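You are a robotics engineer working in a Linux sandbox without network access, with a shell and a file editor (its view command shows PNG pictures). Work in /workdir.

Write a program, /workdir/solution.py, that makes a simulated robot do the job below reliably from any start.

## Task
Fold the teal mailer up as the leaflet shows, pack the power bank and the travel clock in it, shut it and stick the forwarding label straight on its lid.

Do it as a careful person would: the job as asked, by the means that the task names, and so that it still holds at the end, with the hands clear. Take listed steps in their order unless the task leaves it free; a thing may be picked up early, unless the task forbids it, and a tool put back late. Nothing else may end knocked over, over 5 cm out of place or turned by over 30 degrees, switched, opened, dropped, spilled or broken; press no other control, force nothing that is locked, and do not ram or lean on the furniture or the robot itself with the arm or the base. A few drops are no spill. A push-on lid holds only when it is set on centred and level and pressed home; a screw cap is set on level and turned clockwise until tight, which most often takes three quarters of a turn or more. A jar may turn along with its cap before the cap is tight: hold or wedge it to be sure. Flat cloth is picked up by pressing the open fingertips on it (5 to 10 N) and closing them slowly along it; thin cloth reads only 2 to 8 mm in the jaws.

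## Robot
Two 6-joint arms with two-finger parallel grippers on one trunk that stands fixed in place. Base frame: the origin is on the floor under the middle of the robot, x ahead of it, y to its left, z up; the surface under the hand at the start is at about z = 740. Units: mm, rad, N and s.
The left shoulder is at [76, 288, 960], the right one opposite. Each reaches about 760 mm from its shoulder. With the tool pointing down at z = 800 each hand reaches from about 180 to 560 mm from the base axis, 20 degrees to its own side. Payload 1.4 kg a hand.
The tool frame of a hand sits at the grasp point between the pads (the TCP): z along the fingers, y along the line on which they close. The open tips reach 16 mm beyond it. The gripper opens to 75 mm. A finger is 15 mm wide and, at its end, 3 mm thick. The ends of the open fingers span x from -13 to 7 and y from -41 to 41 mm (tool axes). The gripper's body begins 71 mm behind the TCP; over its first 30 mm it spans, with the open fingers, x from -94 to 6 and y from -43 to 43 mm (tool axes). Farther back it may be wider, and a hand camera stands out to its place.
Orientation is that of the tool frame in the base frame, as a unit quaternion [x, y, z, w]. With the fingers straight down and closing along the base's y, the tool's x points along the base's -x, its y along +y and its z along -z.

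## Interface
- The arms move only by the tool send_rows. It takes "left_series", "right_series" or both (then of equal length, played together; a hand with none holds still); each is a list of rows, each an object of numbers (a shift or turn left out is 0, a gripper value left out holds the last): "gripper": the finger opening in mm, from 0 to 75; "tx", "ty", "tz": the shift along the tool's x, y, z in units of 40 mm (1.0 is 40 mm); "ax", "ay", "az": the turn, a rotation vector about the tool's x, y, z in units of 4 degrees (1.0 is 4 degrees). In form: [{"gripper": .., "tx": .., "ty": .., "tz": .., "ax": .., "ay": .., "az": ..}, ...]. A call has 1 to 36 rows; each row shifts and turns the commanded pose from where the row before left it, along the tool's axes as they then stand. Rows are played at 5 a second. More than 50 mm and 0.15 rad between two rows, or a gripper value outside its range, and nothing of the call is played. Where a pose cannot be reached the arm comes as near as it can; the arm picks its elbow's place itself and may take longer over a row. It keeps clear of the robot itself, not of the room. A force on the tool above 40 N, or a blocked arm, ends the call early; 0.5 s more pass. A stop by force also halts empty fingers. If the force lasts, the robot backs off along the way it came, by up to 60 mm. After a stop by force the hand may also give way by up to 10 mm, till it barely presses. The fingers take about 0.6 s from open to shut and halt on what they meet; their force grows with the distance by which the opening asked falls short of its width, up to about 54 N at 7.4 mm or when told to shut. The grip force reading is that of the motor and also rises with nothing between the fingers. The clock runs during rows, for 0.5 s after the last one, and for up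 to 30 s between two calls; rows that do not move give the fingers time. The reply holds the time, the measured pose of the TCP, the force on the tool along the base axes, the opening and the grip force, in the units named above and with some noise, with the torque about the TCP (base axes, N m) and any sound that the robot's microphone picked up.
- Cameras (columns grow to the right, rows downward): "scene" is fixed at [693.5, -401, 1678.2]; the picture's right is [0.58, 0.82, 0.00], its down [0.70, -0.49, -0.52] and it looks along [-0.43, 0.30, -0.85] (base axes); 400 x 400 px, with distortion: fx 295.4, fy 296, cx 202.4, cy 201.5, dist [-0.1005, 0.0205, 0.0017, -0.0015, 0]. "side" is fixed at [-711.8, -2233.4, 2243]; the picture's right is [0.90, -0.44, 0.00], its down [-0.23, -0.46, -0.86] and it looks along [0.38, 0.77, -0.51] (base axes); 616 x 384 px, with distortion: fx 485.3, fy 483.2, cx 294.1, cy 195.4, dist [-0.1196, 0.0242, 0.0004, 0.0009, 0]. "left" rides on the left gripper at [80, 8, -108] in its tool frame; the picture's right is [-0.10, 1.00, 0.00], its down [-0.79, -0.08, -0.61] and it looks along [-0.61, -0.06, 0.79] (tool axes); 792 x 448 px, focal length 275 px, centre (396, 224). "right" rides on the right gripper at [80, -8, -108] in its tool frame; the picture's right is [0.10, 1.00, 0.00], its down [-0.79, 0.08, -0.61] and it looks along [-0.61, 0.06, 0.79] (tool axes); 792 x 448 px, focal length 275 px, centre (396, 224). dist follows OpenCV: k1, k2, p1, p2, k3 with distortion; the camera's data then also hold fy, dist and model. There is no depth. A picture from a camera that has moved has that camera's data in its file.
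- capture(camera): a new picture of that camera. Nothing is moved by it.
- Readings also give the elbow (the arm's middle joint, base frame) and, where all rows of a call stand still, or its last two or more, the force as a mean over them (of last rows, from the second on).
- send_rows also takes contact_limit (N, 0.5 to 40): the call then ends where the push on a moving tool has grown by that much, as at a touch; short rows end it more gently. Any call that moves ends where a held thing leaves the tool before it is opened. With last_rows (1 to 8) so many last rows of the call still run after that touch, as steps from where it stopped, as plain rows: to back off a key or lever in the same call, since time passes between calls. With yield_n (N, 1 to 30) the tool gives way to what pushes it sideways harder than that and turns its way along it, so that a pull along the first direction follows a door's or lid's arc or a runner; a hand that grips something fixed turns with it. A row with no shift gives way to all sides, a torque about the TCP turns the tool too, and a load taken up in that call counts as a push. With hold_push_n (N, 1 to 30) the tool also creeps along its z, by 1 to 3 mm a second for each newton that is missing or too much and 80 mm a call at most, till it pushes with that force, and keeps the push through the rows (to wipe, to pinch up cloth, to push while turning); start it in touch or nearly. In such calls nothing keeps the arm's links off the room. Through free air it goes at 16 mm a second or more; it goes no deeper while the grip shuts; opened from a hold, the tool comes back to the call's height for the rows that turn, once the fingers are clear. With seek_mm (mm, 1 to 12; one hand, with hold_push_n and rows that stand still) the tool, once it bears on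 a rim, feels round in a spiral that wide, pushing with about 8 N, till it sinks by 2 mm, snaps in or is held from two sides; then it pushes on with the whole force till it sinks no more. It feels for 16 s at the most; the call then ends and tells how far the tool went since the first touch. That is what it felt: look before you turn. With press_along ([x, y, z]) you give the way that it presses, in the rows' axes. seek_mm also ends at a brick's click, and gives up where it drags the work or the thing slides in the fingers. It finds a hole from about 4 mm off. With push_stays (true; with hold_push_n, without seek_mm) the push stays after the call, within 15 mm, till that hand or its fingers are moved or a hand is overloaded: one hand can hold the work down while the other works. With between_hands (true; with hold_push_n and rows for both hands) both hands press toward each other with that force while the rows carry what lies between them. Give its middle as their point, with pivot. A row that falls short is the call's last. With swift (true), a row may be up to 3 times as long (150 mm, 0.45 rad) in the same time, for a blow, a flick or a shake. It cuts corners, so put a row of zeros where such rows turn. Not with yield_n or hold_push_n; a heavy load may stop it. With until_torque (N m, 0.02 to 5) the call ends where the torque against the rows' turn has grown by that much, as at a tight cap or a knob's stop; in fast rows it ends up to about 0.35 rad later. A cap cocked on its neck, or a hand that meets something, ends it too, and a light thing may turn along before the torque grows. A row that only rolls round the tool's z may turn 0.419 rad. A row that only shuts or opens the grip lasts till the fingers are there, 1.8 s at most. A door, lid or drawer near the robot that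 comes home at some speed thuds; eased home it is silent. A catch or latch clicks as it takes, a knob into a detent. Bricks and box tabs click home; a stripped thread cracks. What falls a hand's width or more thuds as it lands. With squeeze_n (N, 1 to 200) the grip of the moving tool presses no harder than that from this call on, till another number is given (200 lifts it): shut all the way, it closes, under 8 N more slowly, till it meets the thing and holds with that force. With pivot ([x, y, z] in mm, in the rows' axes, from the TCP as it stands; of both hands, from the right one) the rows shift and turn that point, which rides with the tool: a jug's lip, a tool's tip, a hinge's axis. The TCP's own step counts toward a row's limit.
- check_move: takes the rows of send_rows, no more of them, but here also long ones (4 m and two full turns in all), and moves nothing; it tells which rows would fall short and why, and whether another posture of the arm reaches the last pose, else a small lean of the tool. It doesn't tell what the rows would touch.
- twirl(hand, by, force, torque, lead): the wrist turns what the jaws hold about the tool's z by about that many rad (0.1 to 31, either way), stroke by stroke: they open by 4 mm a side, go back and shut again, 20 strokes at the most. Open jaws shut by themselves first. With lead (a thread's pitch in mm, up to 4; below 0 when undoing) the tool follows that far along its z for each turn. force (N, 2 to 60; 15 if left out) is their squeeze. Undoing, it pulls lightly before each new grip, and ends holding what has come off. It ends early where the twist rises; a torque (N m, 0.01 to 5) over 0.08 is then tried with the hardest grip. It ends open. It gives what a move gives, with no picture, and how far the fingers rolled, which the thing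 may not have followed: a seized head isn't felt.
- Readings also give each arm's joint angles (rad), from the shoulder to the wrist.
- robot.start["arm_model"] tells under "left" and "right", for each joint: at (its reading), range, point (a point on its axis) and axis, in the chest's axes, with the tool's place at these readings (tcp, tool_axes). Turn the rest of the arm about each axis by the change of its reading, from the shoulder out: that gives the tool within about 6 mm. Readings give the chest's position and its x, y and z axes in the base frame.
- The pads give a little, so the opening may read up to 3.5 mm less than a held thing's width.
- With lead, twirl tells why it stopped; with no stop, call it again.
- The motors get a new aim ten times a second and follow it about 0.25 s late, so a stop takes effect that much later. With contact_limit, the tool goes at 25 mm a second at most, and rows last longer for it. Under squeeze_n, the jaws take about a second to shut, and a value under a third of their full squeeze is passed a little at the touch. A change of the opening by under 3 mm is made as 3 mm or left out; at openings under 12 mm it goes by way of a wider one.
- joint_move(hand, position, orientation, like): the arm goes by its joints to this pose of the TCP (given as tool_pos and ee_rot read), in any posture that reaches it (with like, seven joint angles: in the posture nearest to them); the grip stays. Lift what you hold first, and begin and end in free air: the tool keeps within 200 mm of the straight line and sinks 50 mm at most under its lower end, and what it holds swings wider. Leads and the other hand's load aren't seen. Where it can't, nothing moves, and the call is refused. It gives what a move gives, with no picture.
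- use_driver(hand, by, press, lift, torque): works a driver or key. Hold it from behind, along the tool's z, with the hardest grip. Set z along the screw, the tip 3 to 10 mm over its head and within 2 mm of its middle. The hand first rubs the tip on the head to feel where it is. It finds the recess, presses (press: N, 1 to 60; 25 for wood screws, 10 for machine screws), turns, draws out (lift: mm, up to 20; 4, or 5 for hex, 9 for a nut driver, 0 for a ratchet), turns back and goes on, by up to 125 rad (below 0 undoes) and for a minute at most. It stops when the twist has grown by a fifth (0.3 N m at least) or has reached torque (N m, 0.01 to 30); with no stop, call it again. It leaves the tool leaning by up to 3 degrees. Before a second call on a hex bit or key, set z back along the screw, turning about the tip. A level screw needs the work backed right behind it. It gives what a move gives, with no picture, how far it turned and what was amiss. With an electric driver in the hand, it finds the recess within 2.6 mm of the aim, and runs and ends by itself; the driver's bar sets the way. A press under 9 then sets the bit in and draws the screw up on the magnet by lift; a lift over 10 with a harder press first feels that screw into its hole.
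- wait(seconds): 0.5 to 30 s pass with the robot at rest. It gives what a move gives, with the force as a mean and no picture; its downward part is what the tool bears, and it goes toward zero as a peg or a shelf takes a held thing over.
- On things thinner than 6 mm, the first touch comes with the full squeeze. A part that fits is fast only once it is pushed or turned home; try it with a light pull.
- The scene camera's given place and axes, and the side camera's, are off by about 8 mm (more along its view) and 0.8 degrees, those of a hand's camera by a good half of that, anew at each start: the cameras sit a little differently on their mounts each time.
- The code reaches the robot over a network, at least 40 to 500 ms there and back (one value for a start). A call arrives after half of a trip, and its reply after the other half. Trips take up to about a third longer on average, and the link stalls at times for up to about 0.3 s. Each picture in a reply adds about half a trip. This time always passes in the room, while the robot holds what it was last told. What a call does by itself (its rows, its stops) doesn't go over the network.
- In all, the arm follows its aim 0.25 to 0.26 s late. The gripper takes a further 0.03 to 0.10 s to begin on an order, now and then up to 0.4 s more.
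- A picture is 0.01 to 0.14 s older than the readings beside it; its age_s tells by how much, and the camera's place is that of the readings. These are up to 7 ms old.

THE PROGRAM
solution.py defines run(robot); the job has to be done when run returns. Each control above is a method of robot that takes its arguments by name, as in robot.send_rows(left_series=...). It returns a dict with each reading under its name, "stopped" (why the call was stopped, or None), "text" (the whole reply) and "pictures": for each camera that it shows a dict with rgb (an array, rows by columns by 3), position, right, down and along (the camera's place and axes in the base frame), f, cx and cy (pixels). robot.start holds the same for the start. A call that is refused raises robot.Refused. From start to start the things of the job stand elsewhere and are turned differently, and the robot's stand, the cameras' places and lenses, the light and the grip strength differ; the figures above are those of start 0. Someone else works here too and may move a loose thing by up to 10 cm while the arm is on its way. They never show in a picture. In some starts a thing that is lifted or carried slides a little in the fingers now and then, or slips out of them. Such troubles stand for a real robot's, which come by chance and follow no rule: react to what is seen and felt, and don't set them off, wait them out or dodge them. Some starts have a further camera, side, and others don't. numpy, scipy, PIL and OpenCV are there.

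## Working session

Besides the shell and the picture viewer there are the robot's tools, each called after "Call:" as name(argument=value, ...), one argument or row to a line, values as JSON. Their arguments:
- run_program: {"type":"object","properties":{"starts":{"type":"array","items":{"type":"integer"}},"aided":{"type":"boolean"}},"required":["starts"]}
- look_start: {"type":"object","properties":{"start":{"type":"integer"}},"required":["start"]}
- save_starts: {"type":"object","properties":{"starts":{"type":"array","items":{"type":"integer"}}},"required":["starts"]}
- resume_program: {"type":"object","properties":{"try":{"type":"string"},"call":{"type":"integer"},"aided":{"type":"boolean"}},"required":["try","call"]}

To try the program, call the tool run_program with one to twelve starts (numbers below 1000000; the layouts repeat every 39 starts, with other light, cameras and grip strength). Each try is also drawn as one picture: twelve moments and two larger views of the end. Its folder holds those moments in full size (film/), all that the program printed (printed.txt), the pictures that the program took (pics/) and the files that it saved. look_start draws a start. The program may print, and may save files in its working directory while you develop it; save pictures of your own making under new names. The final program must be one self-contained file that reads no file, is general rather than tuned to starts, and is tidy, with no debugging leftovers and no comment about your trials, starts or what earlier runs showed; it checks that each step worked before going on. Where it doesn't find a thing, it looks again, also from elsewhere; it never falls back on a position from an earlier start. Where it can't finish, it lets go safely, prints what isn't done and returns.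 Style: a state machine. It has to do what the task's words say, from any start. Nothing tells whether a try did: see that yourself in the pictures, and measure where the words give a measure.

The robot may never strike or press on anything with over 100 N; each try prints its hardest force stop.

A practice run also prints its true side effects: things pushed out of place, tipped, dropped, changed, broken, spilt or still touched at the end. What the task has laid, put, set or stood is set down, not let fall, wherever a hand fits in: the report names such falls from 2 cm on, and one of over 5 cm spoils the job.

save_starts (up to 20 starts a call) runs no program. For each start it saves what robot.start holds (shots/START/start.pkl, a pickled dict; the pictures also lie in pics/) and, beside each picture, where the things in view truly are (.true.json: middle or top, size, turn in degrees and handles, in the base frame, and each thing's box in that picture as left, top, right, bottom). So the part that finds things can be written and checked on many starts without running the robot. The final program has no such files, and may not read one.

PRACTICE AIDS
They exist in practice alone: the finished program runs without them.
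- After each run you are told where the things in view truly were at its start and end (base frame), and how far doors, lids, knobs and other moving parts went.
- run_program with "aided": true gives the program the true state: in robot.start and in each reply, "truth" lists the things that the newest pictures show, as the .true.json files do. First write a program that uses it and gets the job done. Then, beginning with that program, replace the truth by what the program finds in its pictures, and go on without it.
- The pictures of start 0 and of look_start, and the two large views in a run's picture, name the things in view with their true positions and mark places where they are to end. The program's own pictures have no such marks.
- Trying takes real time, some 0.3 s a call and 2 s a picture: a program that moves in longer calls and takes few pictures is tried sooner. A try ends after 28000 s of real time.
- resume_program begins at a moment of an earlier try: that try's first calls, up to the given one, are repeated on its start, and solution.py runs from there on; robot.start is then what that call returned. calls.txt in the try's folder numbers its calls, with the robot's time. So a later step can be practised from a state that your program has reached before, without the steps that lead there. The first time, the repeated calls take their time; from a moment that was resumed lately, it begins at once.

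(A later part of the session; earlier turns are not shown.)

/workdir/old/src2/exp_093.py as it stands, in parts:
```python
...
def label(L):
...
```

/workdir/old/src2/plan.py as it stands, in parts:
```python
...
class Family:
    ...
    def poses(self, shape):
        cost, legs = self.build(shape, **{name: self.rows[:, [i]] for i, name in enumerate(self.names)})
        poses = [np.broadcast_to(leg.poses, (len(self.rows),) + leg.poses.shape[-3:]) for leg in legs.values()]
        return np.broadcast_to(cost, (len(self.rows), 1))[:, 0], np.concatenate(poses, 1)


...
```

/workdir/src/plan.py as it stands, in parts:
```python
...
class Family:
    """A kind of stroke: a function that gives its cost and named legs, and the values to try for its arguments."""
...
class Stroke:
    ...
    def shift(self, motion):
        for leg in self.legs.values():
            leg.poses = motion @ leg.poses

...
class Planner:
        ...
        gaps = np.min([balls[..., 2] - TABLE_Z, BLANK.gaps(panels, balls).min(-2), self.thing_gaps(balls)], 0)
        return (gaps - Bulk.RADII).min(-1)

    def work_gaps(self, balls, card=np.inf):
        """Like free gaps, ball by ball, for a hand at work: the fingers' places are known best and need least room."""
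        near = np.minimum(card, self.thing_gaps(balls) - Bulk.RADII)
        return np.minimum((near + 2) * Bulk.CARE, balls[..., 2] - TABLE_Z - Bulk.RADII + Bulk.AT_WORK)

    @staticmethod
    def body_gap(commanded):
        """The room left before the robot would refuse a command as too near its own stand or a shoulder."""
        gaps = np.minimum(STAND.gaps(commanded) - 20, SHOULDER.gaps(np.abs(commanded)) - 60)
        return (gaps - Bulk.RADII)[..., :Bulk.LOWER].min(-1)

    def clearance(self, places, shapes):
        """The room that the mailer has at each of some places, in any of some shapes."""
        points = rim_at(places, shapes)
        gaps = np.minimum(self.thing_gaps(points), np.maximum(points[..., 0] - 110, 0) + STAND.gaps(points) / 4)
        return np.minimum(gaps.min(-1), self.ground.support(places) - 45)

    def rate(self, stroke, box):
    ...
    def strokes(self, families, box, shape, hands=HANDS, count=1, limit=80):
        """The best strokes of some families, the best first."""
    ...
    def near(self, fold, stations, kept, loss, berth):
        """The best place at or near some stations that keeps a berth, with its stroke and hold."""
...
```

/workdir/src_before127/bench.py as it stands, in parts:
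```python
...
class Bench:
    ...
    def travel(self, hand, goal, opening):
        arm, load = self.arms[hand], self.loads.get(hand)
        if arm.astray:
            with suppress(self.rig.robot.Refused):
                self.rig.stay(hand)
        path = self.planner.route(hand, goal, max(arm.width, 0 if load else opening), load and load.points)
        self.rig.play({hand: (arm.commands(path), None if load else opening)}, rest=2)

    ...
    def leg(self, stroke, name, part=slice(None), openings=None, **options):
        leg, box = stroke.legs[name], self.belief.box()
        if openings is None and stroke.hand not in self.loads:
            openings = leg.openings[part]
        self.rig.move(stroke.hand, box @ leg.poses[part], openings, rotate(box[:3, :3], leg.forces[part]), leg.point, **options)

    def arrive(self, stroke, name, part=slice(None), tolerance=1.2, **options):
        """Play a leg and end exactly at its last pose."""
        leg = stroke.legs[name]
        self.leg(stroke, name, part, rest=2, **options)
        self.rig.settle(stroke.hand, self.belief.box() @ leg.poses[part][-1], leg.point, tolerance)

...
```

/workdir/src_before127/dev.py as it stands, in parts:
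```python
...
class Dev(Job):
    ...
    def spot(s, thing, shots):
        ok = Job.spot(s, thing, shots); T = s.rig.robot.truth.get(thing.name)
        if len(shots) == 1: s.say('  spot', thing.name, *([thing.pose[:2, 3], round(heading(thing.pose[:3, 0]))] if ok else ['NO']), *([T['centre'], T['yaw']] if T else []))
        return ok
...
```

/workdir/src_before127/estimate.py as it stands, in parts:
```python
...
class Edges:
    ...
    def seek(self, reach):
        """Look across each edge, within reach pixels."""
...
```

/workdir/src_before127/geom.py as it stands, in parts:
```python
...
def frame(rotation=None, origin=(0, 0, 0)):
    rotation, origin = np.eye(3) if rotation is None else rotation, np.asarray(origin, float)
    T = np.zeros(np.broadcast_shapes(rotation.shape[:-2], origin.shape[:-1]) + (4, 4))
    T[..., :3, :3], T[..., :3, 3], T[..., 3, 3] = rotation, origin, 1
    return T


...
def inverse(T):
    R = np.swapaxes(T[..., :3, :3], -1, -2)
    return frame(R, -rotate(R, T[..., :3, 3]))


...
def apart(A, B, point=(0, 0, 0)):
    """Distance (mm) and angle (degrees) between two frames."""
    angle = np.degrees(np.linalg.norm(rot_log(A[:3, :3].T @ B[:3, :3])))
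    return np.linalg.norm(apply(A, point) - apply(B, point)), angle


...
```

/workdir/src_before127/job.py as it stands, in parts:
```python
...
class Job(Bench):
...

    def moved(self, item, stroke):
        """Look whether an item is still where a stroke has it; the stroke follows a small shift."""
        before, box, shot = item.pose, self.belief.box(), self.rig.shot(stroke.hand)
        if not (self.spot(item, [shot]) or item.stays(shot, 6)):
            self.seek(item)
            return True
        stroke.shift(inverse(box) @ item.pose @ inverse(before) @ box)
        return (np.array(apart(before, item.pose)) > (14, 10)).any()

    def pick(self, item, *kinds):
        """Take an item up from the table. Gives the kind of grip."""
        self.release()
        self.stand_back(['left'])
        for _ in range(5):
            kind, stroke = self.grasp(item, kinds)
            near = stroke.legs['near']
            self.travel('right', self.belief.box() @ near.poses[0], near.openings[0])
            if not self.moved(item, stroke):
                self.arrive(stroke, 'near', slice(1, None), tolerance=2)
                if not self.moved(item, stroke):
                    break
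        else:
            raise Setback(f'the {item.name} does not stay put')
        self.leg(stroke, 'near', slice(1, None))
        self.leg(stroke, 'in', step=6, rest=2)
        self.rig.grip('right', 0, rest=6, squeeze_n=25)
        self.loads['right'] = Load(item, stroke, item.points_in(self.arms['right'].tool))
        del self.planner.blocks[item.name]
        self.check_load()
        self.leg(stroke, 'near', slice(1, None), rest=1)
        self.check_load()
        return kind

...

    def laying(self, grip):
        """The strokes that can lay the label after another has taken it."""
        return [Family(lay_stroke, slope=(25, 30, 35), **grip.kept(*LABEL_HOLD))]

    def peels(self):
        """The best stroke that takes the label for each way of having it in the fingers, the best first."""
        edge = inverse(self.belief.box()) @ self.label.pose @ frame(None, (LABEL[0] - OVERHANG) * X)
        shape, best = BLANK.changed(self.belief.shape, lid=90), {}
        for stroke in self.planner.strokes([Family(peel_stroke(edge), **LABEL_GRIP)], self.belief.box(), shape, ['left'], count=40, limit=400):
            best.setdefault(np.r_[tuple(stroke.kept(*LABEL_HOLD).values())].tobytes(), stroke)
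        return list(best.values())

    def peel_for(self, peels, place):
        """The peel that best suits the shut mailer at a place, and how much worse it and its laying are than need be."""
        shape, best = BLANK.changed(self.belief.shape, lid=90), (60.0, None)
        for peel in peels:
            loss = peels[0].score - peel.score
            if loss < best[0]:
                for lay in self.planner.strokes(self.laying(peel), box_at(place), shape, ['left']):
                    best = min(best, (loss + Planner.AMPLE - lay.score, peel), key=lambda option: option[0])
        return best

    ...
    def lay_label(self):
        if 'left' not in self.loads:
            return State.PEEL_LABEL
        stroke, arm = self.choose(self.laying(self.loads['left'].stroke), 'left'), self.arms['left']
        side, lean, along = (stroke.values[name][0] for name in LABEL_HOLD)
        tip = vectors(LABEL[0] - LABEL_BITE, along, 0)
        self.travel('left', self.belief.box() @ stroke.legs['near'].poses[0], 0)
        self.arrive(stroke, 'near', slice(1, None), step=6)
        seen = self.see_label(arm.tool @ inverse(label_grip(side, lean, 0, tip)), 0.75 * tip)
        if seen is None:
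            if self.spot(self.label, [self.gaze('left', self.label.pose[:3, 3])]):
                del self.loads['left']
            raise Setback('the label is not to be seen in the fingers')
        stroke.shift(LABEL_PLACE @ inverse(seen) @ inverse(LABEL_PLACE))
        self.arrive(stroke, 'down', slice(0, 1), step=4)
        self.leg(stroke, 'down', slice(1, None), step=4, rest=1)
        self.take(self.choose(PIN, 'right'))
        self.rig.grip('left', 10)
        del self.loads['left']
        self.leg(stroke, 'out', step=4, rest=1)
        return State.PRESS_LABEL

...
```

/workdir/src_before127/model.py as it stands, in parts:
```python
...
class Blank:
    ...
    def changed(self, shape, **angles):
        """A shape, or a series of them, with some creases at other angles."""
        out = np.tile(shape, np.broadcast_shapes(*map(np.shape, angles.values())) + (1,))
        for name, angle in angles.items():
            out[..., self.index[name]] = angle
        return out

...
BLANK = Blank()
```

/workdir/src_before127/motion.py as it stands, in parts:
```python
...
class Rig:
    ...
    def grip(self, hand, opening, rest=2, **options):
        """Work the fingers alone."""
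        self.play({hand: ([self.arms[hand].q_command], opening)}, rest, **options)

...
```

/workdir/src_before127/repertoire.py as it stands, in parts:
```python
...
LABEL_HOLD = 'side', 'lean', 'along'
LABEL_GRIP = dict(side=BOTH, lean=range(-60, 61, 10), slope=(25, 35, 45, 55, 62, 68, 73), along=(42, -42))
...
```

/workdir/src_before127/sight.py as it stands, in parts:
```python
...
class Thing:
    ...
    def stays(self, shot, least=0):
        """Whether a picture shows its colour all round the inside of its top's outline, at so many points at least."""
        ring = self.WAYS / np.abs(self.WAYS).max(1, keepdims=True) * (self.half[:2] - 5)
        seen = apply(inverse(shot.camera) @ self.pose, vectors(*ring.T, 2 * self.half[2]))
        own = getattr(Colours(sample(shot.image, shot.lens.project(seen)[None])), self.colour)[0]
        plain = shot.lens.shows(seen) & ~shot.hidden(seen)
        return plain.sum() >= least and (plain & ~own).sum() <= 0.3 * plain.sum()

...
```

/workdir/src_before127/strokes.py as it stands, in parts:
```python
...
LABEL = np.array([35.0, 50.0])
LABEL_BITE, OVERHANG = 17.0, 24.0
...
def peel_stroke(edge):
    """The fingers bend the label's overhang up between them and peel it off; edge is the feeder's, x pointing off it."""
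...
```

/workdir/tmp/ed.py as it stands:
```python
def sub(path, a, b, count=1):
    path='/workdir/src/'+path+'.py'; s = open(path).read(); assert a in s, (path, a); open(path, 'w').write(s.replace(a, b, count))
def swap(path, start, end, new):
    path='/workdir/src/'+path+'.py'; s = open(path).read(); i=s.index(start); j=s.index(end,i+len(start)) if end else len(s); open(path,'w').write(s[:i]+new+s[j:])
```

View /workdir/tmp/a.png

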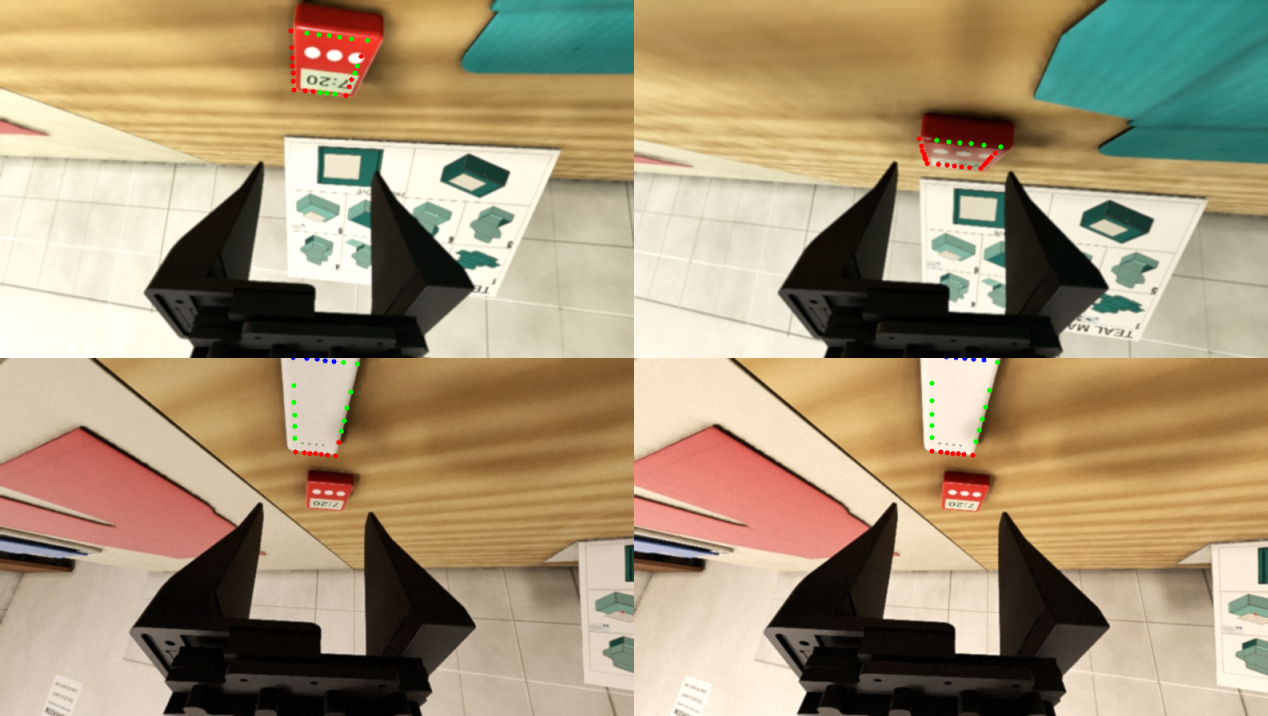

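```bash
cd /workdir/tmp; export OMP_NUM_THREADS=1; python3 - <<'E'
from ed import *
swap('job',"    def moved(self, item, stroke):","    def pick(self",'''    def moved(self, item, stroke):
        """Look whether an item is still where a stroke has it, if need be from elsewhere; the stroke follows a small shift."""
        arm, before, box = self.arms[stroke.hand], item.pose, self.belief.box()
        tool, opening, shot = arm.tool, arm.opening, self.rig.shot(stroke.hand)
        unclear = not (self.spot(item, [shot]) or item.stays(shot, 6))
        if unclear:
            self.seek(item)
        if (np.array(apart(before, item.pose)) > (14, 10)).any():
            return True
        if unclear:
            item.pose = before
            self.travel(stroke.hand, tool, opening)
        stroke.shift(inverse(box) @ item.pose @ inverse(before) @ box)
        return False

''')
sub('job',"""        self.leg(stroke, 'near', slice(1, None))
        self.leg(stroke, 'in', step=6, rest=2)
        self.rig.grip('right', 0, rest=6""","""        self.arrive(stroke, 'near', slice(1, None), tolerance=3)
        self.leg(stroke, 'in', step=6, rest=2)
        self.rig.grip('right', 0, rest=6""")
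swap('job',"    def peels(self):","    def peel_for(self",'''    def peels(self):
        """The best stroke that takes the label for each way of having it in the fingers; ways that keep failing come last."""
        edge = inverse(self.belief.box()) @ self.label.pose @ frame(None, (LABEL[0] - OVERHANG) * X)
        shape, best = BLANK.changed(self.belief.shape, lid=90), {}
        for stroke in self.planner.strokes([Family(peel_stroke(edge), **LABEL_GRIP)], self.belief.box(), shape, ['left'], count=40, limit=400):
            stroke.cost += 8 * max(self.tries[self.label_hold(stroke)] - 1, 0)
            best.setdefault(self.label_hold(stroke), stroke)
        return sorted(best.values(), key=lambda stroke: -stroke.score)

''')
sub('job','''    def laying(self, grip):''','''    @staticmethod
    def label_hold(stroke):
        return tuple(stroke.values[name][0] for name in LABEL_HOLD)

    def laying(self, grip):''')
sub('job','''        side, lean, along = (stroke.values[name][0] for name in LABEL_HOLD)''','''        side, lean, along = self.label_hold(stroke)''')
sub('job','''        near = stroke.legs['near']
        self.travel('left', self.belief.box() @ near.poses[0], near.openings[0])''','''        near = stroke.legs['near']
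        self.tries[self.label_hold(stroke)] += 1
        self.travel('left', self.belief.box() @ near.poses[0], near.openings[0])''')
E
cd ..; awk '$1>=330 && $1<=480' runs/126_start103/dev.txt | cut -c1-170
```

```text
332  stroke r up=-1 along=-90 lean=58 twist=180 first=-20 last=30 m=14
334   look r 263 0.81 [ 421.    20.7 -106. ] d[-11. -11.  -2.] f=89 b=75 feR=-22 beR=89 feL=88 beL=103?(76)
350   look r 277 0.92 [ 422.2   21.8 -105.5] d[-10. -10.  -2.] f=88 b=76 feR=84 beR=87 feL=88? beL=103?(76)
350 == FOLD_EARS cpu 81 clock 765
355   look l 260 0.92 [ 420.    20.5 -105.8] d[-12. -11.  -2.] f=91 b=75 feR=84? beR=83(86) feL=87 beL=103?(76)
357   look l 273 0.79 [ 421.5   21.  -105.8] d[-10. -11.  -2.] f=89 b=76 feR=83 beR=85 feL=87 beL=104?(76)
359   look l 233 0.88 [ 420.3   21.3 -105.7] d[-12. -11.  -2.] f=92 b=74 feR=83 beR=84 feL=87 beL=104?(76)
361   look l 165 0.84 [ 421.2   21.5 -105.6] d[-11. -11.  -2.] f=89 b=75 feR=83? beR=84 feL=88 beL=-13?(76)
363   look l 156 0.92 [ 422.8   21.1 -105.6] d[ -9. -11.  -2.] f=89 b=77 feR=83? beR=84 feL=86 beL=-13?(76)
365   look l 139 0.92 [ 422.9   21.1 -105.7] d[ -9. -11.  -2.] f=89 b=76 feR=83? beR=84? feL=85 beL=-13?(76)
367   look l 110 0.98 [ 422.6   21.4 -105.7] d[ -9. -11.  -2.] f=89 b=76 feR=83? beR=84? feL=85 beL=-13?(76)
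367 XX cannot make out how the back_earL stands fold_ears:2622 open_ear:2619 <genexpr>:2619 short:2381 measure:2375
368   spy at trouble [432.0, 32.0, 741.0] -104.0 0 beL=76 beR=86 f=89 feL=86 feR=84 
368 == RECOVER cpu 84 clock 804
385   look l 358 0.96 [ 422.    21.7 -105.8] d[-10. -10.  -2.] f=89 b=76 feR=83? beR=86 feL=85? beL=-13?
385   look r 378 0.90 [ 419.9   19.9 -105.9] d[-12. -12.  -2.] f=89 b=77 feR=87 beR=87 feL=85? beL=-13?
385   look l 226 0.98 [ 420.7   22.9 -105.7] d[-11.  -9.  -2.] f=88 b=77 feR=87 beR=87 feL=84 beL=-13?
385   look r 197 0.96 [ 420.6   19.5 -105.6] d[-11. -12.  -2.] f=90 b=77 feR=86? beR=87 feL=84? beL=-13?
385 == FOLD_EARS cpu 85 clock 833
387   look l 213 0.95 [ 422.7   21.9 -105.7] d[ -9. -10.  -2.] f=90 b=78 feR=86? beR=86 feL=87 beL=-13?(76)
389   look l 196 0.91 [ 422.    20.5 -105.7] d[-10. -12.  -2.] f=89 b=77 feR=86? beR=85 feL=86 beL=-13?(76)
391   look l 171 0.95 [ 423.    19.6 -106. ] d[ -9. -12.  -2.] f=88 b=76 feR=86? beR=80 feL=88 beL=-13?(76)
393   look l 249 0.91 [ 422.7   19.1 -105.9] d[ -9. -13.  -2.] f=88 b=76 feR=84? beR=79(86) feL=87 beL=-13?(76)
395   look l 258 0.80 [ 423.5   19.7 -105.9] d[ -9. -12.  -2.] f=88 b=77 feR=84? beR=79?(86) feL=87 beL=-13?(76)
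398   look l 148 0.92 [ 423.2   20.3 -105.9] d[ -9. -12.  -2.] f=89 b=77 feR=84? beR=79?(86) feL=85 beL=-13?(76)
401   look l 153 0.89 [ 422.4   20.4 -105.9] d[-10. -12.  -2.] f=89 b=77 feR=84 beR=85 feL=85 beL=-13?(76)
403   look l 206 0.90 [ 423.2   20.1 -105.7] d[ -9. -12.  -2.] f=88 b=77 feR=85 beR=85 feL=86 beL=-13?(76)
403 XX cannot make out how the back_earL stands fold_ears:2622 open_ear:2619 <genexpr>:2619 short:2381 measure:2375
404   spy at trouble [432.0, 32.0, 741.0] -104.0 0 b=76 beL=76 feL=86 
404 == RECOVER cpu 89 clock 884
418   look l 361 0.95 [ 421.6   21.2 -105.8] d[-10. -11.  -2.] f=89 b=76 feR=85? beR=86 feL=86? beL=-13?
418   look r 381 0.89 [ 420.    20.1 -105.8] d[-12. -12.  -2.] f=89 b=77 feR=87 beR=87 feL=86? beL=-13?
418   look l 227 0.97 [ 421.3   22.7 -105.8] d[-11.  -9.  -2.] f=88 b=77 feR=87 beR=86 feL=85 beL=-13?
418   look r 203 0.95 [ 421.    20.1 -105.6] d[-11. -12.  -2.] f=90 b=77 feR=86 beR=87 feL=85? beL=-13?
418 == FOLD_EARS cpu 91 clock 908
420   look r 152 0.76 [ 424.2   23.  -105.6] d[-8. -9. -2.] f=87 b=77 feR=83 beR=87? feL=87 beL=-13?(76)
422   look r 66 0.57 NO
422   look r 80 0.60 NO
424   look l 190 0.89 [ 424.8   22.4 -105.7] d[ -7. -10.  -2.] f=89 b=77 feR=83 beR=87? feL=86 beL=-13?(76)
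426   look l 225 0.74 [ 424.9   21.7 -105.6] d[ -7. -10.  -2.] f=88 b=77 feR=84? beR=87? feL=85 beL=-13?(76)
428   look l 182 0.88 [ 424.2   19.7 -105.8] d[ -8. -12.  -2.] f=88 b=77 feR=87 beR=86? feL=84 beL=-13?(76)
430   look l 222 0.89 [ 423.2   20.5 -105.6] d[ -9. -11.  -2.] f=89 b=77 feR=87? beR=85? feL=83? beL=-13?(76)
432   look r 155 0.88 [ 422.7   20.9 -106. ] d[ -9. -11.  -2.] f=88 b=76 feR=82 beR=85? feL=85 beL=-13?(76)
434   look r 188 0.84 [ 423.4   21.5 -106.1] d[ -9. -11.  -2.] f=88 b=76 feR=85 beR=86 feL=86 beL=-13?(76)
434 XX cannot make out how the back_earL stands fold_ears:2622 open_ear:2619 <genexpr>:2619 short:2381 measure:2375
435   spy at trouble [432.0, 32.0, 741.0] -104.0 0 b=76 beL=76 beR=86 f=89 feL=86 
435 == RECOVER cpu 95 clock 943
452   look l 367 0.94 [ 420.8   20.  -106. ] d[-11. -12.  -2.] f=89 b=76 feR=85? beR=86 feL=86? beL=-13?
452   look r 380 0.89 [ 420.9   20.5 -105.9] d[-11. -12.  -2.] f=89 b=77 feR=87 beR=87 feL=86? beL=-13?
452   look l 226 0.97 [ 421.3   22.7 -105.7] d[-11.  -9.  -2.] f=88 b=77 feR=87 beR=87 feL=84 beL=-13?
452   look r 203 0.95 [ 421.7   19.9 -105.6] d[-10. -12.  -2.] f=89 b=77 feR=87? beR=87 feL=84 beL=-13?
452 == FOLD_EARS cpu 97 clock 977
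454   look l 246 0.93 [ 422.6   20.2 -105.8] d[ -9. -12.  -2.] f=90 b=77 feR=87? beR=86 feL=87 beL=-13?(76)
456   look l 234 0.83 [ 423.7   21.  -105.8] d[ -8. -11.  -2.] f=90 b=77 feR=88 beR=86 feL=87 beL=-13?(76)
458   look l 227 0.88 [ 423.    20.7 -105.9] d[ -9. -11.  -2.] f=89 b=77 feR=84 beR=82 feL=86 beL=-13?(76)
460   look l 211 0.92 [ 423.8   19.8 -105.9] d[ -8. -12.  -2.] f=89 b=77 feR=83? beR=82? feL=86 beL=-13?(76)
462   look l 178 0.90 [ 424.3   20.2 -106. ] d[ -8. -12.  -2.] f=88 b=77 feR=85 beR=81? feL=87 beL=-13?(76)
464   look l 249 0.85 [ 423.3   19.4 -106. ] d[ -9. -13.  -2.] f=89 b=77 feR=84? beR=81? feL=87 beL=-13?(76)
466   look l 232 0.93 [ 422.8   20.7 -105.7] d[ -9. -11.  -2.] f=90 b=77 feR=84? beR=80? feL=87 beL=-13?(76)
468   look r 126 0.82 [ 422.4   21.1 -106. ] d[-10. -11.  -2.] f=87 b=77 feR=84? beR=80? feL=87 beL=-13?(76)
468 XX cannot make out how the back_earL stands fold_ears:2622 open_ear:2619 <genexpr>:2619 short:2381 measure:2375
469   spy at trouble [432.0, 32.0, 741.0] -104.0 0 b=76 beL=76 f=89 feL=86 
469 == RECOVER cpu 101 clock 1020
```

```bash
cd /workdir; awk '$1>=245 && $1<=332' runs/126_start103/dev.txt | cut -c1-170; echo ...; awk '$1>=480 && $1<=520' runs/126_start103/dev.txt | cut -c1-170; cat src/estimate.py
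```

```text
252  carry [390.  -52.1 -58.4] [ 420.   20. -122.] [ 419.6   20.9 -121.7]
253  stroke r up=1 along=76 lean=35 twist=120 first=-5 last=15 m=5
255   look r 376 0.71 [ 418.2   19.3 -121.9] d[ -9. -13.  -1.] f=90 b=75 feR=-23 feL=-21 beL=133?(76)
277   look r 355 0.88 [ 416.1   18.7 -121.8] d[-11. -13.  -2.] f=90 b=73 feR=-23 beR=88? feL=-23 beL=116(76)
277 == FOLD_EARS cpu 69 clock 629
279   look r 279 0.75 [ 417.5   21.3 -122. ] d[-10. -11.  -2.] f=89 b=73 feR=-23 beR=89 feL=-23 beL=114(76)
284  carry [ 417.5   21.3 -122. ] [420. -20. -74.] [420.6 -19.5 -73.8]
284  take r side=1 lean=30 along=40 m=36
290   look r 283 0.82 [421.4 -18.6 -73.9] d[-12. -10.  -2.] f=89 b=74 feR=-23 beR=89 feL=-20 beL=110?
295  stroke l up=1 along=90 lean=45 twist=180 first=-5 last=30 m=14
297   look l 331 0.92 [420.  -19.6 -73.7] d[-13. -11.  -2.] f=88 b=74 feR=-22 beR=86 feL=-20 beL=107?(76)
314   look l 346 0.92 [421.8 -20.8 -74.1] d[-11. -12.  -2.] f=88 b=74 feR=-23? beR=88? feL=86 beL=115?(76)
314 == FOLD_EARS cpu 76 clock 700
319  carry [421.8 -20.8 -74.1] [ 420.   20. -106.] [ 421.6   19.2 -106.4]
319  take l side=-1 lean=42 along=-40 m=17
325   look l 308 0.90 [ 422.3   19.9 -106. ] d[-11. -12.  -2.] f=88 b=76 feR=-22 beR=82 feL=87 beL=108?(76)
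332  stroke r up=-1 along=-90 lean=58 twist=180 first=-20 last=30 m=14
...
487   look l 365 0.96 [ 421.    20.4 -105.8] d[-11. -12.  -2.] f=89 b=76 feR=84? beR=86 feL=87? beL=-13?
487   look r 381 0.89 [ 420.5   20.3 -105.8] d[-12. -12.  -2.] f=88 b=77 feR=87 beR=87 feL=87? beL=-13?
487   look l 223 0.97 [ 421.3   22.2 -105.7] d[-11. -10.  -2.] f=88 b=77 feR=86 beR=87 feL=84 beL=-13?
487   look r 199 0.95 [ 421.7   20.  -105.6] d[-10. -12.  -2.] f=90 b=77 feR=86? beR=87 feL=84? beL=-13?
487 == FOLD_EARS cpu 104 clock 1054
489   look l 211 0.89 [ 423.8   19.4 -105.8] d[ -8. -13.  -2.] f=88 b=77 feR=85 beR=87? feL=85 beL=-13?(76)
492   look l 165 0.94 [ 422.8   18.8 -105.9] d[ -9. -13.  -2.] f=89 b=77 feR=85 beR=87? feL=86 beL=-13?(76)
494   look l 192 0.78 [ 422.8   20.6 -105.9] d[ -9. -11.  -2.] f=89 b=76 feR=84 beR=84 feL=88 beL=-13?(76)
496   look r 126 0.80 [ 421.9   21.1 -106. ] d[-10. -11.  -2.] f=88 b=77 feR=84? beR=84 feL=88 beL=-13?(76)
498   look l 200 0.84 [ 422.6   21.2 -106. ] d[ -9. -11.  -2.] f=88 b=77 feR=84? beR=83 feL=88 beL=-13?(76)
500   look l 231 0.80 [ 422.7   21.1 -105.8] d[ -9. -11.  -2.] f=89 b=77 feR=83? beR=82? feL=88? beL=13(76)
500  take r side=1 lean=30 along=40 m=34
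503   look r 275 0.76 [ 422.2   21.7 -105.7] d[-10. -10.  -2.] f=89 b=76 feR=87(84) beR=89 feL=89?(86) beL=14
514  carry [ 422.7   21.1 -105.8] [420. -20. -58.] [420.3 -19.8 -58. ]
515  stroke l up=-1 along=-76 lean=35 twist=-120 first=-5 last=30 m=10
517   look l 388 0.71 [418.9 -20.6 -58.3] d[-13. -12.  -2.] f=90 b=76 feR=87 beR=88 feL=89? beL=14(76)


# ---------------------------------------------------------------- what is believed about arms and mailer

TIP = np.array([6.0, 39.2, 15.0])


class Edges:
    """Places in one picture at which the card's teal face should end, and where it was found to."""

    def __init__(self, shot, points, owner, pixels, normal):
        self.shot, self.points, self.owner, self.found, self.normal = shot, points, owner, pixels, normal
        self.seen, self.miss = np.ones(len(points), bool), np.zeros(len(points))

    def seek(self, reach):
        """Look across each edge, within reach pixels."""
        if len(self.points):
            offsets = np.arange(-reach - 3, reach + 3.01, 0.5)
            line = Colours(sample(self.shot.image, self.found[:, None] + offsets[:, None] * self.normal[:, None]))
            inside, beyond, offsets = line.teal[:, :-12], line.teal[:, 9:-3], offsets[6:-6]
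            drop = (line.tint[:, 5:-7] - line.tint[:, 7:-5]) / (np.abs(line.tint[:, :-12]) + 12)
            drop *= (inside > 0.15) & (beyond < inside - 0.12)
            self.miss, height = peaks(drop * np.exp(-(offsets / reach) ** 2 / 3), offsets)
            self.found, self.seen = self.found + self.miss[:, None] * self.normal, height > 0.08
        return self

    def agreement(self, pixels=1.5):
        return self.seen * np.exp(-(self.miss / pixels) ** 4)


class Belief:
    """One Gaussian over both arms' error terms, the mailer's place and its crease angles."""
    ARM = {'left': slice(0, ArmModel.SIZE), 'right': slice(ArmModel.SIZE, 2 * ArmModel.SIZE)}
    PLACE = slice(2 * ArmModel.SIZE, 2 * ArmModel.SIZE + 6)
    SHAPE = slice(PLACE.stop, PLACE.stop + BLANK.count)
    SIZE = SHAPE.stop
    WOBBLE = np.array([0.7, 0.7, 0.7, 0.2, 0.2, 0.2])
    locked = frozenset(['floor'])

    def __init__(self, models):
        self.models = models
        self.mean = np.r_[ArmModel.MEAN, ArmModel.MEAN, 400, 0, TABLE_Z + CARD / 2, 0, 0, -90, np.zeros(BLANK.count)]
        self.cov = np.diag(np.r_[ArmModel.SPREAD, ArmModel.SPREAD, 30, 30, 0.05, 0.02, 0.02, 8,
                                 np.full(BLANK.count, 0.02)] ** 2)

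    def box(self, mean=None):
        place = (self.mean if mean is None else mean)[self.PLACE]
        return frame(rot_z(place[5]) @ rot_exp(np.radians([place[3], place[4], 0])), place[:3])

    @property
    def place(self):
        return self.mean[self.PLACE][[0, 1, 5]]

    @property
    def shape(self):
        return self.mean[self.SHAPE]

    def lies_at(self, places):
        miss = places - self.place
        return (np.hypot(miss[..., 0], miss[..., 1]) < 9) & (np.abs(wrap(miss[..., 2])) < 3)

    def angle(self, name):
        return self.shape[BLANK.index[name]]

    def doubt(self, name):
        i = self.SHAPE.start + BLANK.index[name]
        return np.sqrt(self.cov[i, i])

    def reset(self, i, value, spread):
        self.cov[i, :] = self.cov[:, i] = 0
        self.cov[i, i], self.mean[i] = spread ** 2, value

    def expect(self, name, angle, spread):
        self.reset(self.SHAPE.start + BLANK.index[name], angle, spread)

    def put(self, place, shift, twist):
        for k, value, spread in zip((0, 1, 5), place, (shift, shift, twist)):
            self.reset(self.PLACE.start + k, value, spread)

    def lock(self, **angles):
        """Some creases are held at these angles from now on."""
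        self.locked |= set(angles)
        for name, angle in angles.items():
            self.expect(name, angle, 1.0)

    def lift(self, height, slack):
        """The mailer is this high over the table and level, give or take some millimetres and degrees."""
        for k, value in ((2, TABLE_Z + CARD / 2 + height), (3, 0), (4, 0)):
            self.reset(self.PLACE.start + k, value, slack + 0.02)

    def loosen(self, shift, twist, bend):
        """Allow for the mailer having shifted and turned, and for its folded creases having moved."""
        spreads = np.zeros(self.SIZE)
        spreads[self.PLACE] = shift, shift, 0, 0, 0, twist
        spreads[self.SHAPE] = np.where(np.abs(self.shape) > 8, bend, 0.3) * ~np.isin(BLANK.names, list(self.locked))
        self.cov += np.diag(spreads ** 2)

    def gain(self, shot, weights):
        """By how much a planned shot would lessen the doubt about some of the state."""
        jacobian = self.aim(shot, self.mean)
        J, wobble = self.linearise(self.edges(shot, self.mean), jacobian, self.mean)
        J = np.c_[J, wobble]
        H = J.T @ J / 9 + np.diag(np.r_[np.zeros(self.SIZE), self.WOBBLE ** -2])
        H[:self.SIZE, :self.SIZE] += np.linalg.inv(self.cov)
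        return weights @ (np.sqrt(np.diag(self.cov)) - np.sqrt(np.diag(np.linalg.inv(H))[:self.SIZE]))

    def see_fingertips(self, shots):
        """Fix the camera's place on the hand from where it sees the open fingertips."""
        hand, pixels = shots[0].hand, fingertip_pixels([shot.image for shot in shots])
        if pixels is None:
            return
        model, part, mean = self.models[hand], self.ARM[hand], self.mean.copy()

        def pixels_at(terms):
            return shots[0].lens.project(apply(inverse(model.true_mount(terms)), [TIP * (1, -1, 1), TIP])).ravel()
        for _ in range(4):
            now = pixels_at(mean[part])
            H = np.zeros((4, self.SIZE))
            for k in range(24, 30):
                H[:, part.start + k] = (pixels_at(mean[part] + 0.01 * np.eye(ArmModel.SIZE)[k]) - now) / 0.01
            gain = self.cov @ H.T @ np.linalg.inv(H @ self.cov @ H.T + 0.3 ** 2 * np.eye(4))
            mean = self.mean + gain @ (pixels.ravel() - now + H @ (mean - self.mean))
        if np.abs(pixels_at(mean[part]) - pixels.ravel()).max() < 1.5:
            self.adopt(mean, self.cov - gain @ H @ self.cov)

    def aim(self, shot, mean, wobble=np.zeros(6)):
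        """Put a shot's camera where a state has it. Gives the camera's change with the arm's terms."""
        C, J = self.models[shot.hand].camera(mean[self.ARM[shot.hand]], shot.q, shot.load, shot.lean)
        shot.camera = frame(rot_exp(np.radians(wobble[3:])) @ C[:3, :3], C[:3, 3] + wobble[:3])
        return J

    def edges(self, shot, mean, panels=None):
        """The edges that a shot should show: those against anything but card, and those whose brown cut is in view."""
        lens, frames = shot.lens, BLANK.frames(mean[self.SHAPE])
        to_camera = inverse(shot.camera) @ self.box(mean)
        eye = inverse(to_camera)[:3, 3]
        index = np.arange(len(BLANK.owner)) if panels is None else np.flatnonzero(panels[BLANK.owner])
        seen = apply(to_camera, apply(frames[BLANK.owner[index]], BLANK.edge[index]))
        shown = lens.shows(seen)
        index = index[shown][~shot.hidden(seen[shown])]
        panel, cut = frames[BLANK.owner[index]], BLANK.neighbour[index] < 0
        middle, face = apply(panel, BLANK.edge[index]), panel[:, :3, 2]
        along, outward = rotate(panel[:, :3, :3], BLANK.along[index]), rotate(panel[:, :3, :3], BLANK.outward[index])
        distance = np.linalg.norm(middle - eye, axis=1, keepdims=True)
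        sight = (middle - eye) / distance
        across = unit(cross(along, sight) + 1e-9)
        across *= np.where((across * outward).sum(1, keepdims=True) < 0, -1, 1)
        step, rise = distance / lens.focal[0] * across, (across * face).sum(1)
        near, far = -np.sign((sight * face).sum(1)) * CARD / 2, np.sign(rise) * CARD / 2
        stripe = cut * np.abs((far - near) * rise) * lens.focal[0] / distance[:, 0]
        rim = middle + far[:, None] * face
        own, inside, just, farther = (BLANK.cast(frames, eye, targets).min(0) for targets in (
            middle - 0.5 * outward, middle - 2.5 * step, rim + 2 * step, rim + 5 * step))
        keep = (own > 1 - 4 / distance[:, 0]) & (inside < 1 + 16 / distance[:, 0]) & (np.abs((along * sight).sum(1)) < 0.97)
        keep &= np.isinf(just) & np.isinf(farther) | (stripe > 1.5) & (just > 1 - 2 / distance[:, 0])
        lift = np.where(cut, near, far)[keep, None]
        pixels, ahead, aside = (lens.project(apply(to_camera, (middle + shift)[keep] + lift * face[keep]))
                                for shift in (0, along, step))
        normal = unit((ahead - pixels)[:, ::-1] * (1, -1) + 1e-9)
        normal *= np.sign(((aside - pixels) * normal).sum(1, keepdims=True))
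        return Edges(shot, BLANK.edge[index[keep]] + lift * UP, BLANK.owner[index[keep]], pixels, normal)

    def linearise(self, edges, camera_jacobian, mean):
        """Work out the edges' misses in pixels. Gives their change with the state and with the picture's wobble."""
        lens, C, box = edges.shot.lens, edges.shot.camera, self.box(mean)
        frames = box @ BLANK.frames(mean[self.SHAPE])
        world = apply(frames[edges.owner], edges.points)
        seen = apply(inverse(C), world)
        seen[:, 2] = np.maximum(seen[:, 2], 5.0)
        edges.miss = ((edges.found - lens.project(seen)) * edges.normal).sum(1)
        scaled = edges.normal * lens.focal / seen[:, 2:]
        pull = np.c_[scaled, -(scaled * seen[:, :2]).sum(1) / seen[:, 2]] @ C[:3, :3].T
        by_camera = -np.c_[pull, cross(world - C[:3, 3], pull)]
        J = np.zeros((len(world), self.SIZE))
        J[:, self.ARM[edges.shot.hand]] = by_camera @ camera_jacobian
        box_axes = np.c_[box[:3, :2], UP]
        J[:, self.PLACE] = np.c_[pull, np.radians(cross(world - box[:3, 3], pull) @ box_axes)]
        axes, pivots = rotate(frames[:, :3, :3], BLANK.axis), apply(frames, BLANK.pivot)
        swing = cross(world, pull) @ axes.T - pull @ cross(axes, pivots).T
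        J[:, self.SHAPE] = np.radians(swing) * BLANK.carries[:, edges.owner].T
        J[:, self.SHAPE.start] = 0
        return J, by_camera * np.r_[1, 1, 1, np.radians([1, 1, 1])]

    def fit(self, shots, start, reaches, panels=None):
        """Fit the state to pictures, from a first guess. Gives mean, covariance and edges; the belief stays as it is."""
        size = self.SIZE + 6 * len(shots)
        prior, x = np.zeros((2, size))
        prior[:self.SIZE], x[:self.SIZE] = self.mean, start
        knowledge = np.diag(np.r_[np.zeros(self.SIZE), np.tile(self.WOBBLE ** -2, len(shots))])
        knowledge[:self.SIZE, :self.SIZE] = np.linalg.inv(self.cov)
        wobbles = [slice(first, first + 6) for first in range(self.SIZE, size, 6)]
        for reach in reaches:
            for shot, part in zip(shots, wobbles):
                self.aim(shot, x, x[part])
            found = [self.edges(shot, x, panels).seek(reach) for shot in shots]
            for _ in range(3):
                H, g = knowledge.copy(), knowledge @ (prior - x)
                for part, edges in zip(wobbles, found):
                    J = np.zeros((len(edges.points), size))
                    J[:, :self.SIZE], J[:, part] = self.linearise(edges, self.aim(edges.shot, x, x[part]), x)
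                    noise = 0.3 * reach
                    weight = edges.seen / noise ** 2 / (1 + (edges.miss / noise) ** 2)
                    H += J.T @ (J * weight[:, None])
                    g += J.T @ (edges.miss * weight)
                x = x + np.linalg.solve(H, g)
        return x[:self.SIZE], np.linalg.inv(H)[:self.SIZE, :self.SIZE], found

    def scan(self, shots, mean, i, panels):
        """The angle of a crease, within the doubt about it, at which some panels' edges meet the pictures, if any."""
        k, mean = self.SHAPE.start + i, mean.copy()
        spread = np.sqrt(self.cov[k, k])
        angles = self.mean[k] + 3.0 * np.arange(-int(0.9 * spread), int(0.9 * spread) + 1)
        angles = angles[(angles > (-60 if 'ear' in BLANK.names[i] else -25)) & (angles < 130)]
        scores = -((angles - self.mean[k]) / spread) ** 2 / 2
        for n, mean[k] in enumerate(angles):
            scores[n] += sum((self.edges(shot, mean, panels).seek(4).agreement(3) - 0.4).sum() for shot in shots)
        return angles[scores.argmax()] if scores.max(initial=0) > 3.5 else None

    def interpret(self, shots, start=None, reaches=(16, 10, 6)):
        """Fit the panels that are known best, then scan the doubtful creases, then fit all that were plainly found."""
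        doubtful = np.sqrt(np.diag(self.cov)[self.SHAPE]) > 6
        unknown = doubtful.copy()

        def known():
            return ~BLANK.carries[unknown].any(0)
        mean = self.fit(shots, self.mean if start is None else start, reaches, known())[0]
        for i in np.flatnonzero(doubtful):
            if known()[BLANK.parent[i]]:
                unknown[i] = False
                angle = self.scan(shots, mean, i, BLANK.carries[i] & known())
                unknown[i] = angle is None
                mean[self.SHAPE.start + i] = self.shape[i] if angle is None else angle
        fitted, cov, found = self.fit(shots, mean, (6, 4, 3), known())
        vague = doubtful & ~unknown & ((np.abs(fitted - mean) > 9) | (np.diag(cov) > 3.5 ** 2))[self.SHAPE]
        if not vague.any():
            return fitted, cov, found
        unknown |= vague
        mean[self.SHAPE][vague] = self.shape[vague]
        return self.fit(shots, mean, (6, 4, 3), known())

    def adopt(self, mean, cov):
        self.mean, self.cov = mean.copy(), (cov + cov.T) / 2
        for hand in HANDS:
            self.models[hand].terms = self.mean[self.ARM[hand]].copy()
```

```bash
cd /workdir; awk '$1>=200 && $1<=252' runs/126_start103/dev.txt | cut -c1-170; echo ...; awk '$1>=517 && $1<=560' runs/126_start103/dev.txt | cut -c1-170; grep -hE "cannot make out" runs/12[1-6]_start*/dev.txt | cut -c1-100 | sort | uniq -c | sort -rn | head; grep -E "e[LR]=1[0-9][0-9]" -l runs/12[1-6]_start*/dev.txt
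```

```text
212  carry [ 404.3   19.4 -109. ] [390. -55. -58.] [388.8 -53.2 -58. ]
213  stroke l up=-1 along=-82 lean=35 twist=-120 first=-20 last=30 m=3
215   look l 388 0.70 [389.6 -53.6 -58.4] d[-13. -10.  -1.] f=88 b=83 feR=-24 beR=6(2) feL=-21 beL=-13
236   look l 294 0.81 [390.  -52.1 -58.4] d[-13.  -8.  -1.] f=87 b=75 feR=-24? feL=-22 beL=135(76)
236 == FOLD_EARS cpu 65 clock 556
236  take l side=-1 lean=15 along=-40 m=41
242   look l 247 0.85 [391.6 -52.9 -58.3] d[-11.  -9.  -1.] f=88 b=75 feR=-23 feL=-21 beL=133?(76)
252  carry [390.  -52.1 -58.4] [ 420.   20. -122.] [ 419.6   20.9 -121.7]
...
517   look l 388 0.71 [418.9 -20.6 -58.3] d[-13. -12.  -2.] f=90 b=76 feR=87 beR=88 feL=89? beL=14(76)
541   look l 261 0.89 [419.8 -19.3 -57.8] d[-12. -10.  -2.] f=91 b=77 feR=91(84) beR=90?(86) feL=89?(86) beL=88?
541 == FOLD_EARS cpu 112 clock 1160
543   look l 381 0.90 [419.3 -19.9 -58. ] d[-13. -11.  -2.] f=89 b=77 feR=90?(84) beR=84 feL=90(86) beL=88
543 == ROLL_SIDES cpu 112 clock 1165
543  take r side=1 lean=42 along=22 m=7
549   look r 256 0.88 [421.4 -19.2 -58.2] d[-11.  -9.  -2.] f=89 b=76 feR=87(84) beR=89 feL=89(86) beL=84
558  stroke l lean=50 slope=50 twist=0 m=22
560   look l 257 0.81 [422.7 -19.7 -58. ] d[-10. -11.  -2.] f=89 b=77 feR=85 beR=89 feL=87 beL=84
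      1 754 XX cannot make out how the wingL stands curl_wings:2712 short:2304 measure:2298
      1 719 XX cannot make out how the wingL stands curl_wings:2712 short:2304 measure:2298
      1 468 XX cannot make out how the back_earL stands fold_ears:2622 open_ear:2619 <genexpr>:2619 short:23
      1 434 XX cannot make out how the back_earL stands fold_ears:2622 open_ear:2619 <genexpr>:2619 short:23
      1 403 XX cannot make out how the back_earL stands fold_ears:2622 open_ear:2619 <genexpr>:2619 short:23
      1 367 XX cannot make out how the back_earL stands fold_ears:2622 open_ear:2619 <genexpr>:2619 short:23
runs/121_start54/dev.txt
runs/121_start80/dev.txt
runs/121_start83/dev.txt
runs/121_start85/dev.txt
runs/126_start103/dev.txt
runs/126_start89/dev.txt
runs/126_start96/dev.txt
```

```bash
cd /workdir; for f in runs/12[1-6]_start*/dev.txt; do grep -E "look" $f | grep -oE " [a-zA-Z]+=(1[0-9][0-9]|9[6-9])\??(\([0-9-]+\))?" | grep -v " i[LR]" | sort | uniq -c | tr '\n' ' ' | sed "s|^|$f |;s|$|\n|" ; done | cut -c1-260; grep -hE "spy" runs/12[1-6]_start*/dev.txt | grep -oE " [a-zA-Z]+=(1[0-9][0-9]|9[6-9])" | sed 's/=.*//' | sort | uniq -c;  awk '$1>=690 && $1<=760' runs/121_start*/dev.txt | grep -B12 -m1 "cannot make" | cut -c1-170
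```

```text
runs/121_start127/dev.txt       2  feR=98(93)       3  feR=98?(92)       1  lid=96(92)       2  lid=98?(92) 
runs/121_start40/dev.txt       2  lid=96?(91) 
runs/121_start52/dev.txt       4  feL=96 
runs/121_start54/dev.txt       1  feR=100(94)       4  feR=96       3  feR=97       4  feR=98(94)       1  feR=98?(94)       1  lid=111?(92)       1  lid=97?(91)       1  lid=99?(91) 
runs/121_start59/dev.txt       2  feR=96(92)       1  feR=96?(91)       1  lid=96?(91) 
runs/121_start80/dev.txt       4  f=96(90)       1  feR=100(93)       2  feR=96(93)       3  feR=96?(92)       1  feR=99?(93) 
runs/121_start83/dev.txt       1  f=96(89)       2  f=96(90)       1  feR=100(94)       5  feR=96       3  feR=96?(93) 
runs/121_start85/dev.txt       2  feL=96       2  feL=97       1  feL=98(94)       2  feR=101(96)       4  feR=98       1  feR=98?       2  feR=99(96) 
runs/121_start87/dev.txt       1  feR=96       1  feR=96(92)       1  feR=96(93)       1  feR=96?(92)       1  lid=100?(91)       2  lid=99?(91) 
runs/123_start129/dev.txt       1  f=96(89)       1  feL=96(90) 
runs/123_start43/dev.txt       1  feR=96(90) 
runs/123_start60/dev.txt       1  f=96(89)       1  f=97(89) 
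runs/123_start62/dev.txt       3  feR=97(93)       2  feR=98(93) 
runs/123_start63/dev.txt       3  feR=96       2  feR=97       2  feR=97(94)       1  feR=98(94)       1  feR=99(94) 
runs/123_start71/dev.txt       1  feL=96(92)       1  feR=96       1  feR=97(93)       2  feR=99(93) 
runs/125_start45/dev.txt       1  lid=102?(91)       1  lid=96?(91) 
runs/125_start63/dev.txt       1  lid=96?(91) 
runs/125_start66/dev.txt       1  feL=96       1  feL=97(93)       1  lid=100?(91)       1  lid=96(91)       1  lid=96?(91)       1  lid=98(91)       1  lid=98?(91) 
runs/125_start67/dev.txt       3  feL=96       2  feL=96?       1  feL=97(94) 
runs/125_start68/dev.txt       1  lid=102?(91)       1  lid=96(91)       1  lid=96?(91)       1  lid=97(91)       1  lid=97?(91)       1  lid=99?(91) 
runs/125_start70/dev.txt       1  f=96(89) 
runs/125_start73/dev.txt       1  beR=98(86) 
runs/125_start74/dev.txt       1  feR=96       1  feR=96(93)       2  feR=97(93)       1  lid=96(91)       1  lid=96?(91) 
runs/125_start75/dev.txt       1  beR=97(87) 
runs/125_start78/dev.txt       1  tuck=100(88)       1  tuck=101(88)       2  tuck=101?(88)       1  tuck=102(88) 
runs/126_start102/dev.txt       1  feR=96(92)       1  lid=100?(91)       2  lid=97?(91) 
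runs/126_start103/dev.txt       3  beL=103?(76)       2  beL=104?(76)       1  beL=107?(76)       1  beL=108?(76)       1  beL=110?       1  beL=114(76)       1  beL=115?(76)       1  beL=116(76)       2  beL=133?(76)       1  beL=135(76) 
runs/126_start108/dev.txt       1  feR=97(92)       1  lid=97?(91) 
runs/126_start115/dev.txt       1  lid=100?(91)       1  lid=103?(91)       2  lid=97?(91) 
runs/126_start77/dev.txt       1  f=96(89)       1  lid=102?(91)       1  lid=96(91)       1  lid=96?(91)       1  lid=98?(91) 
runs/126_start81/dev.txt       1  beR=98(85) 
runs/126_start86/dev.txt       1  f=98(89) 
runs/126_start89/dev.txt       1  beL=105(88)       1  beL=105?(88)       1  beL=107?(88)       1  beL=96?(88)       1  f=96(93)       1  lid=96(91)       1  lid=96?(91)       1  lid=97?(91)       1  lid=99?(91) 
runs/126_start92/dev.txt       1  b=108       2  b=109       1  b=98       3  lid=96?(91)       1  lid=98?(91) 
runs/126_start96/dev.txt       1  beL=105?(84)       1  beL=105?(85)       1  beL=107?(85)       1  feR=97(89) 
      6  b
     10  iL
      7  iR
      6  tL
      4  tR
    229  tuck
696   look r 295 0.49 NO
696   look r 235 0.63 NO
699   look r 125 0.28 NO
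699   look r 124 0.77 [ 442.1   16.8 -130.3] d[-11.   1.   1.] f=89 b=89 lid=-6 tuck=53? wR=88?(22) wL=90?
699 == CURL_WINGS cpu 128 clock 1639
701   look r 179 0.87 [ 441.5   16.4 -130.1] d[-11.   0.   1.] f=90 b=89 lid=-6 tuck=53? wR=88?(22) wL=90?
706   look l 75 0.63 [ 438.8   10.7 -129.8] d[-11.   3.   0.] f=90 b=89 lid=-6(2) tuck=53? wR=88?(22) wL=90?
708   look l 127 0.77 [ 437.2    7.8 -129.8] d[-13.  -0.   0.] f=91 b=89 tuck=53? wR=88?(22) wL=90?
711   look l 154 0.69 [ 438.8    9.3 -129.7] d[-11.   1.   0.] f=91 b=89 tuck=53? wR=36(22) wL=1?(89)
714   look r 112 0.81 [ 439.    10.5 -129.7] d[-11.   3.   0.] f=91 b=89 tuck=53? wR=36(22) wL=1?(89)
717   look l 76 0.95 [ 438.5    9.2 -129.7] d[-11.   1.   0.] f=91 b=89 tuck=53? wR=36?(22) wL=1?(89)
719   look r 132 0.87 [ 438.2   10.2 -129.7] d[-12.   2.   0.] f=91 b=89 tuck=53? wR=36?(22) wL=1?(89)
719 XX cannot make out how the wingL stands curl_wings:2712 short:2304 measure:2298
```

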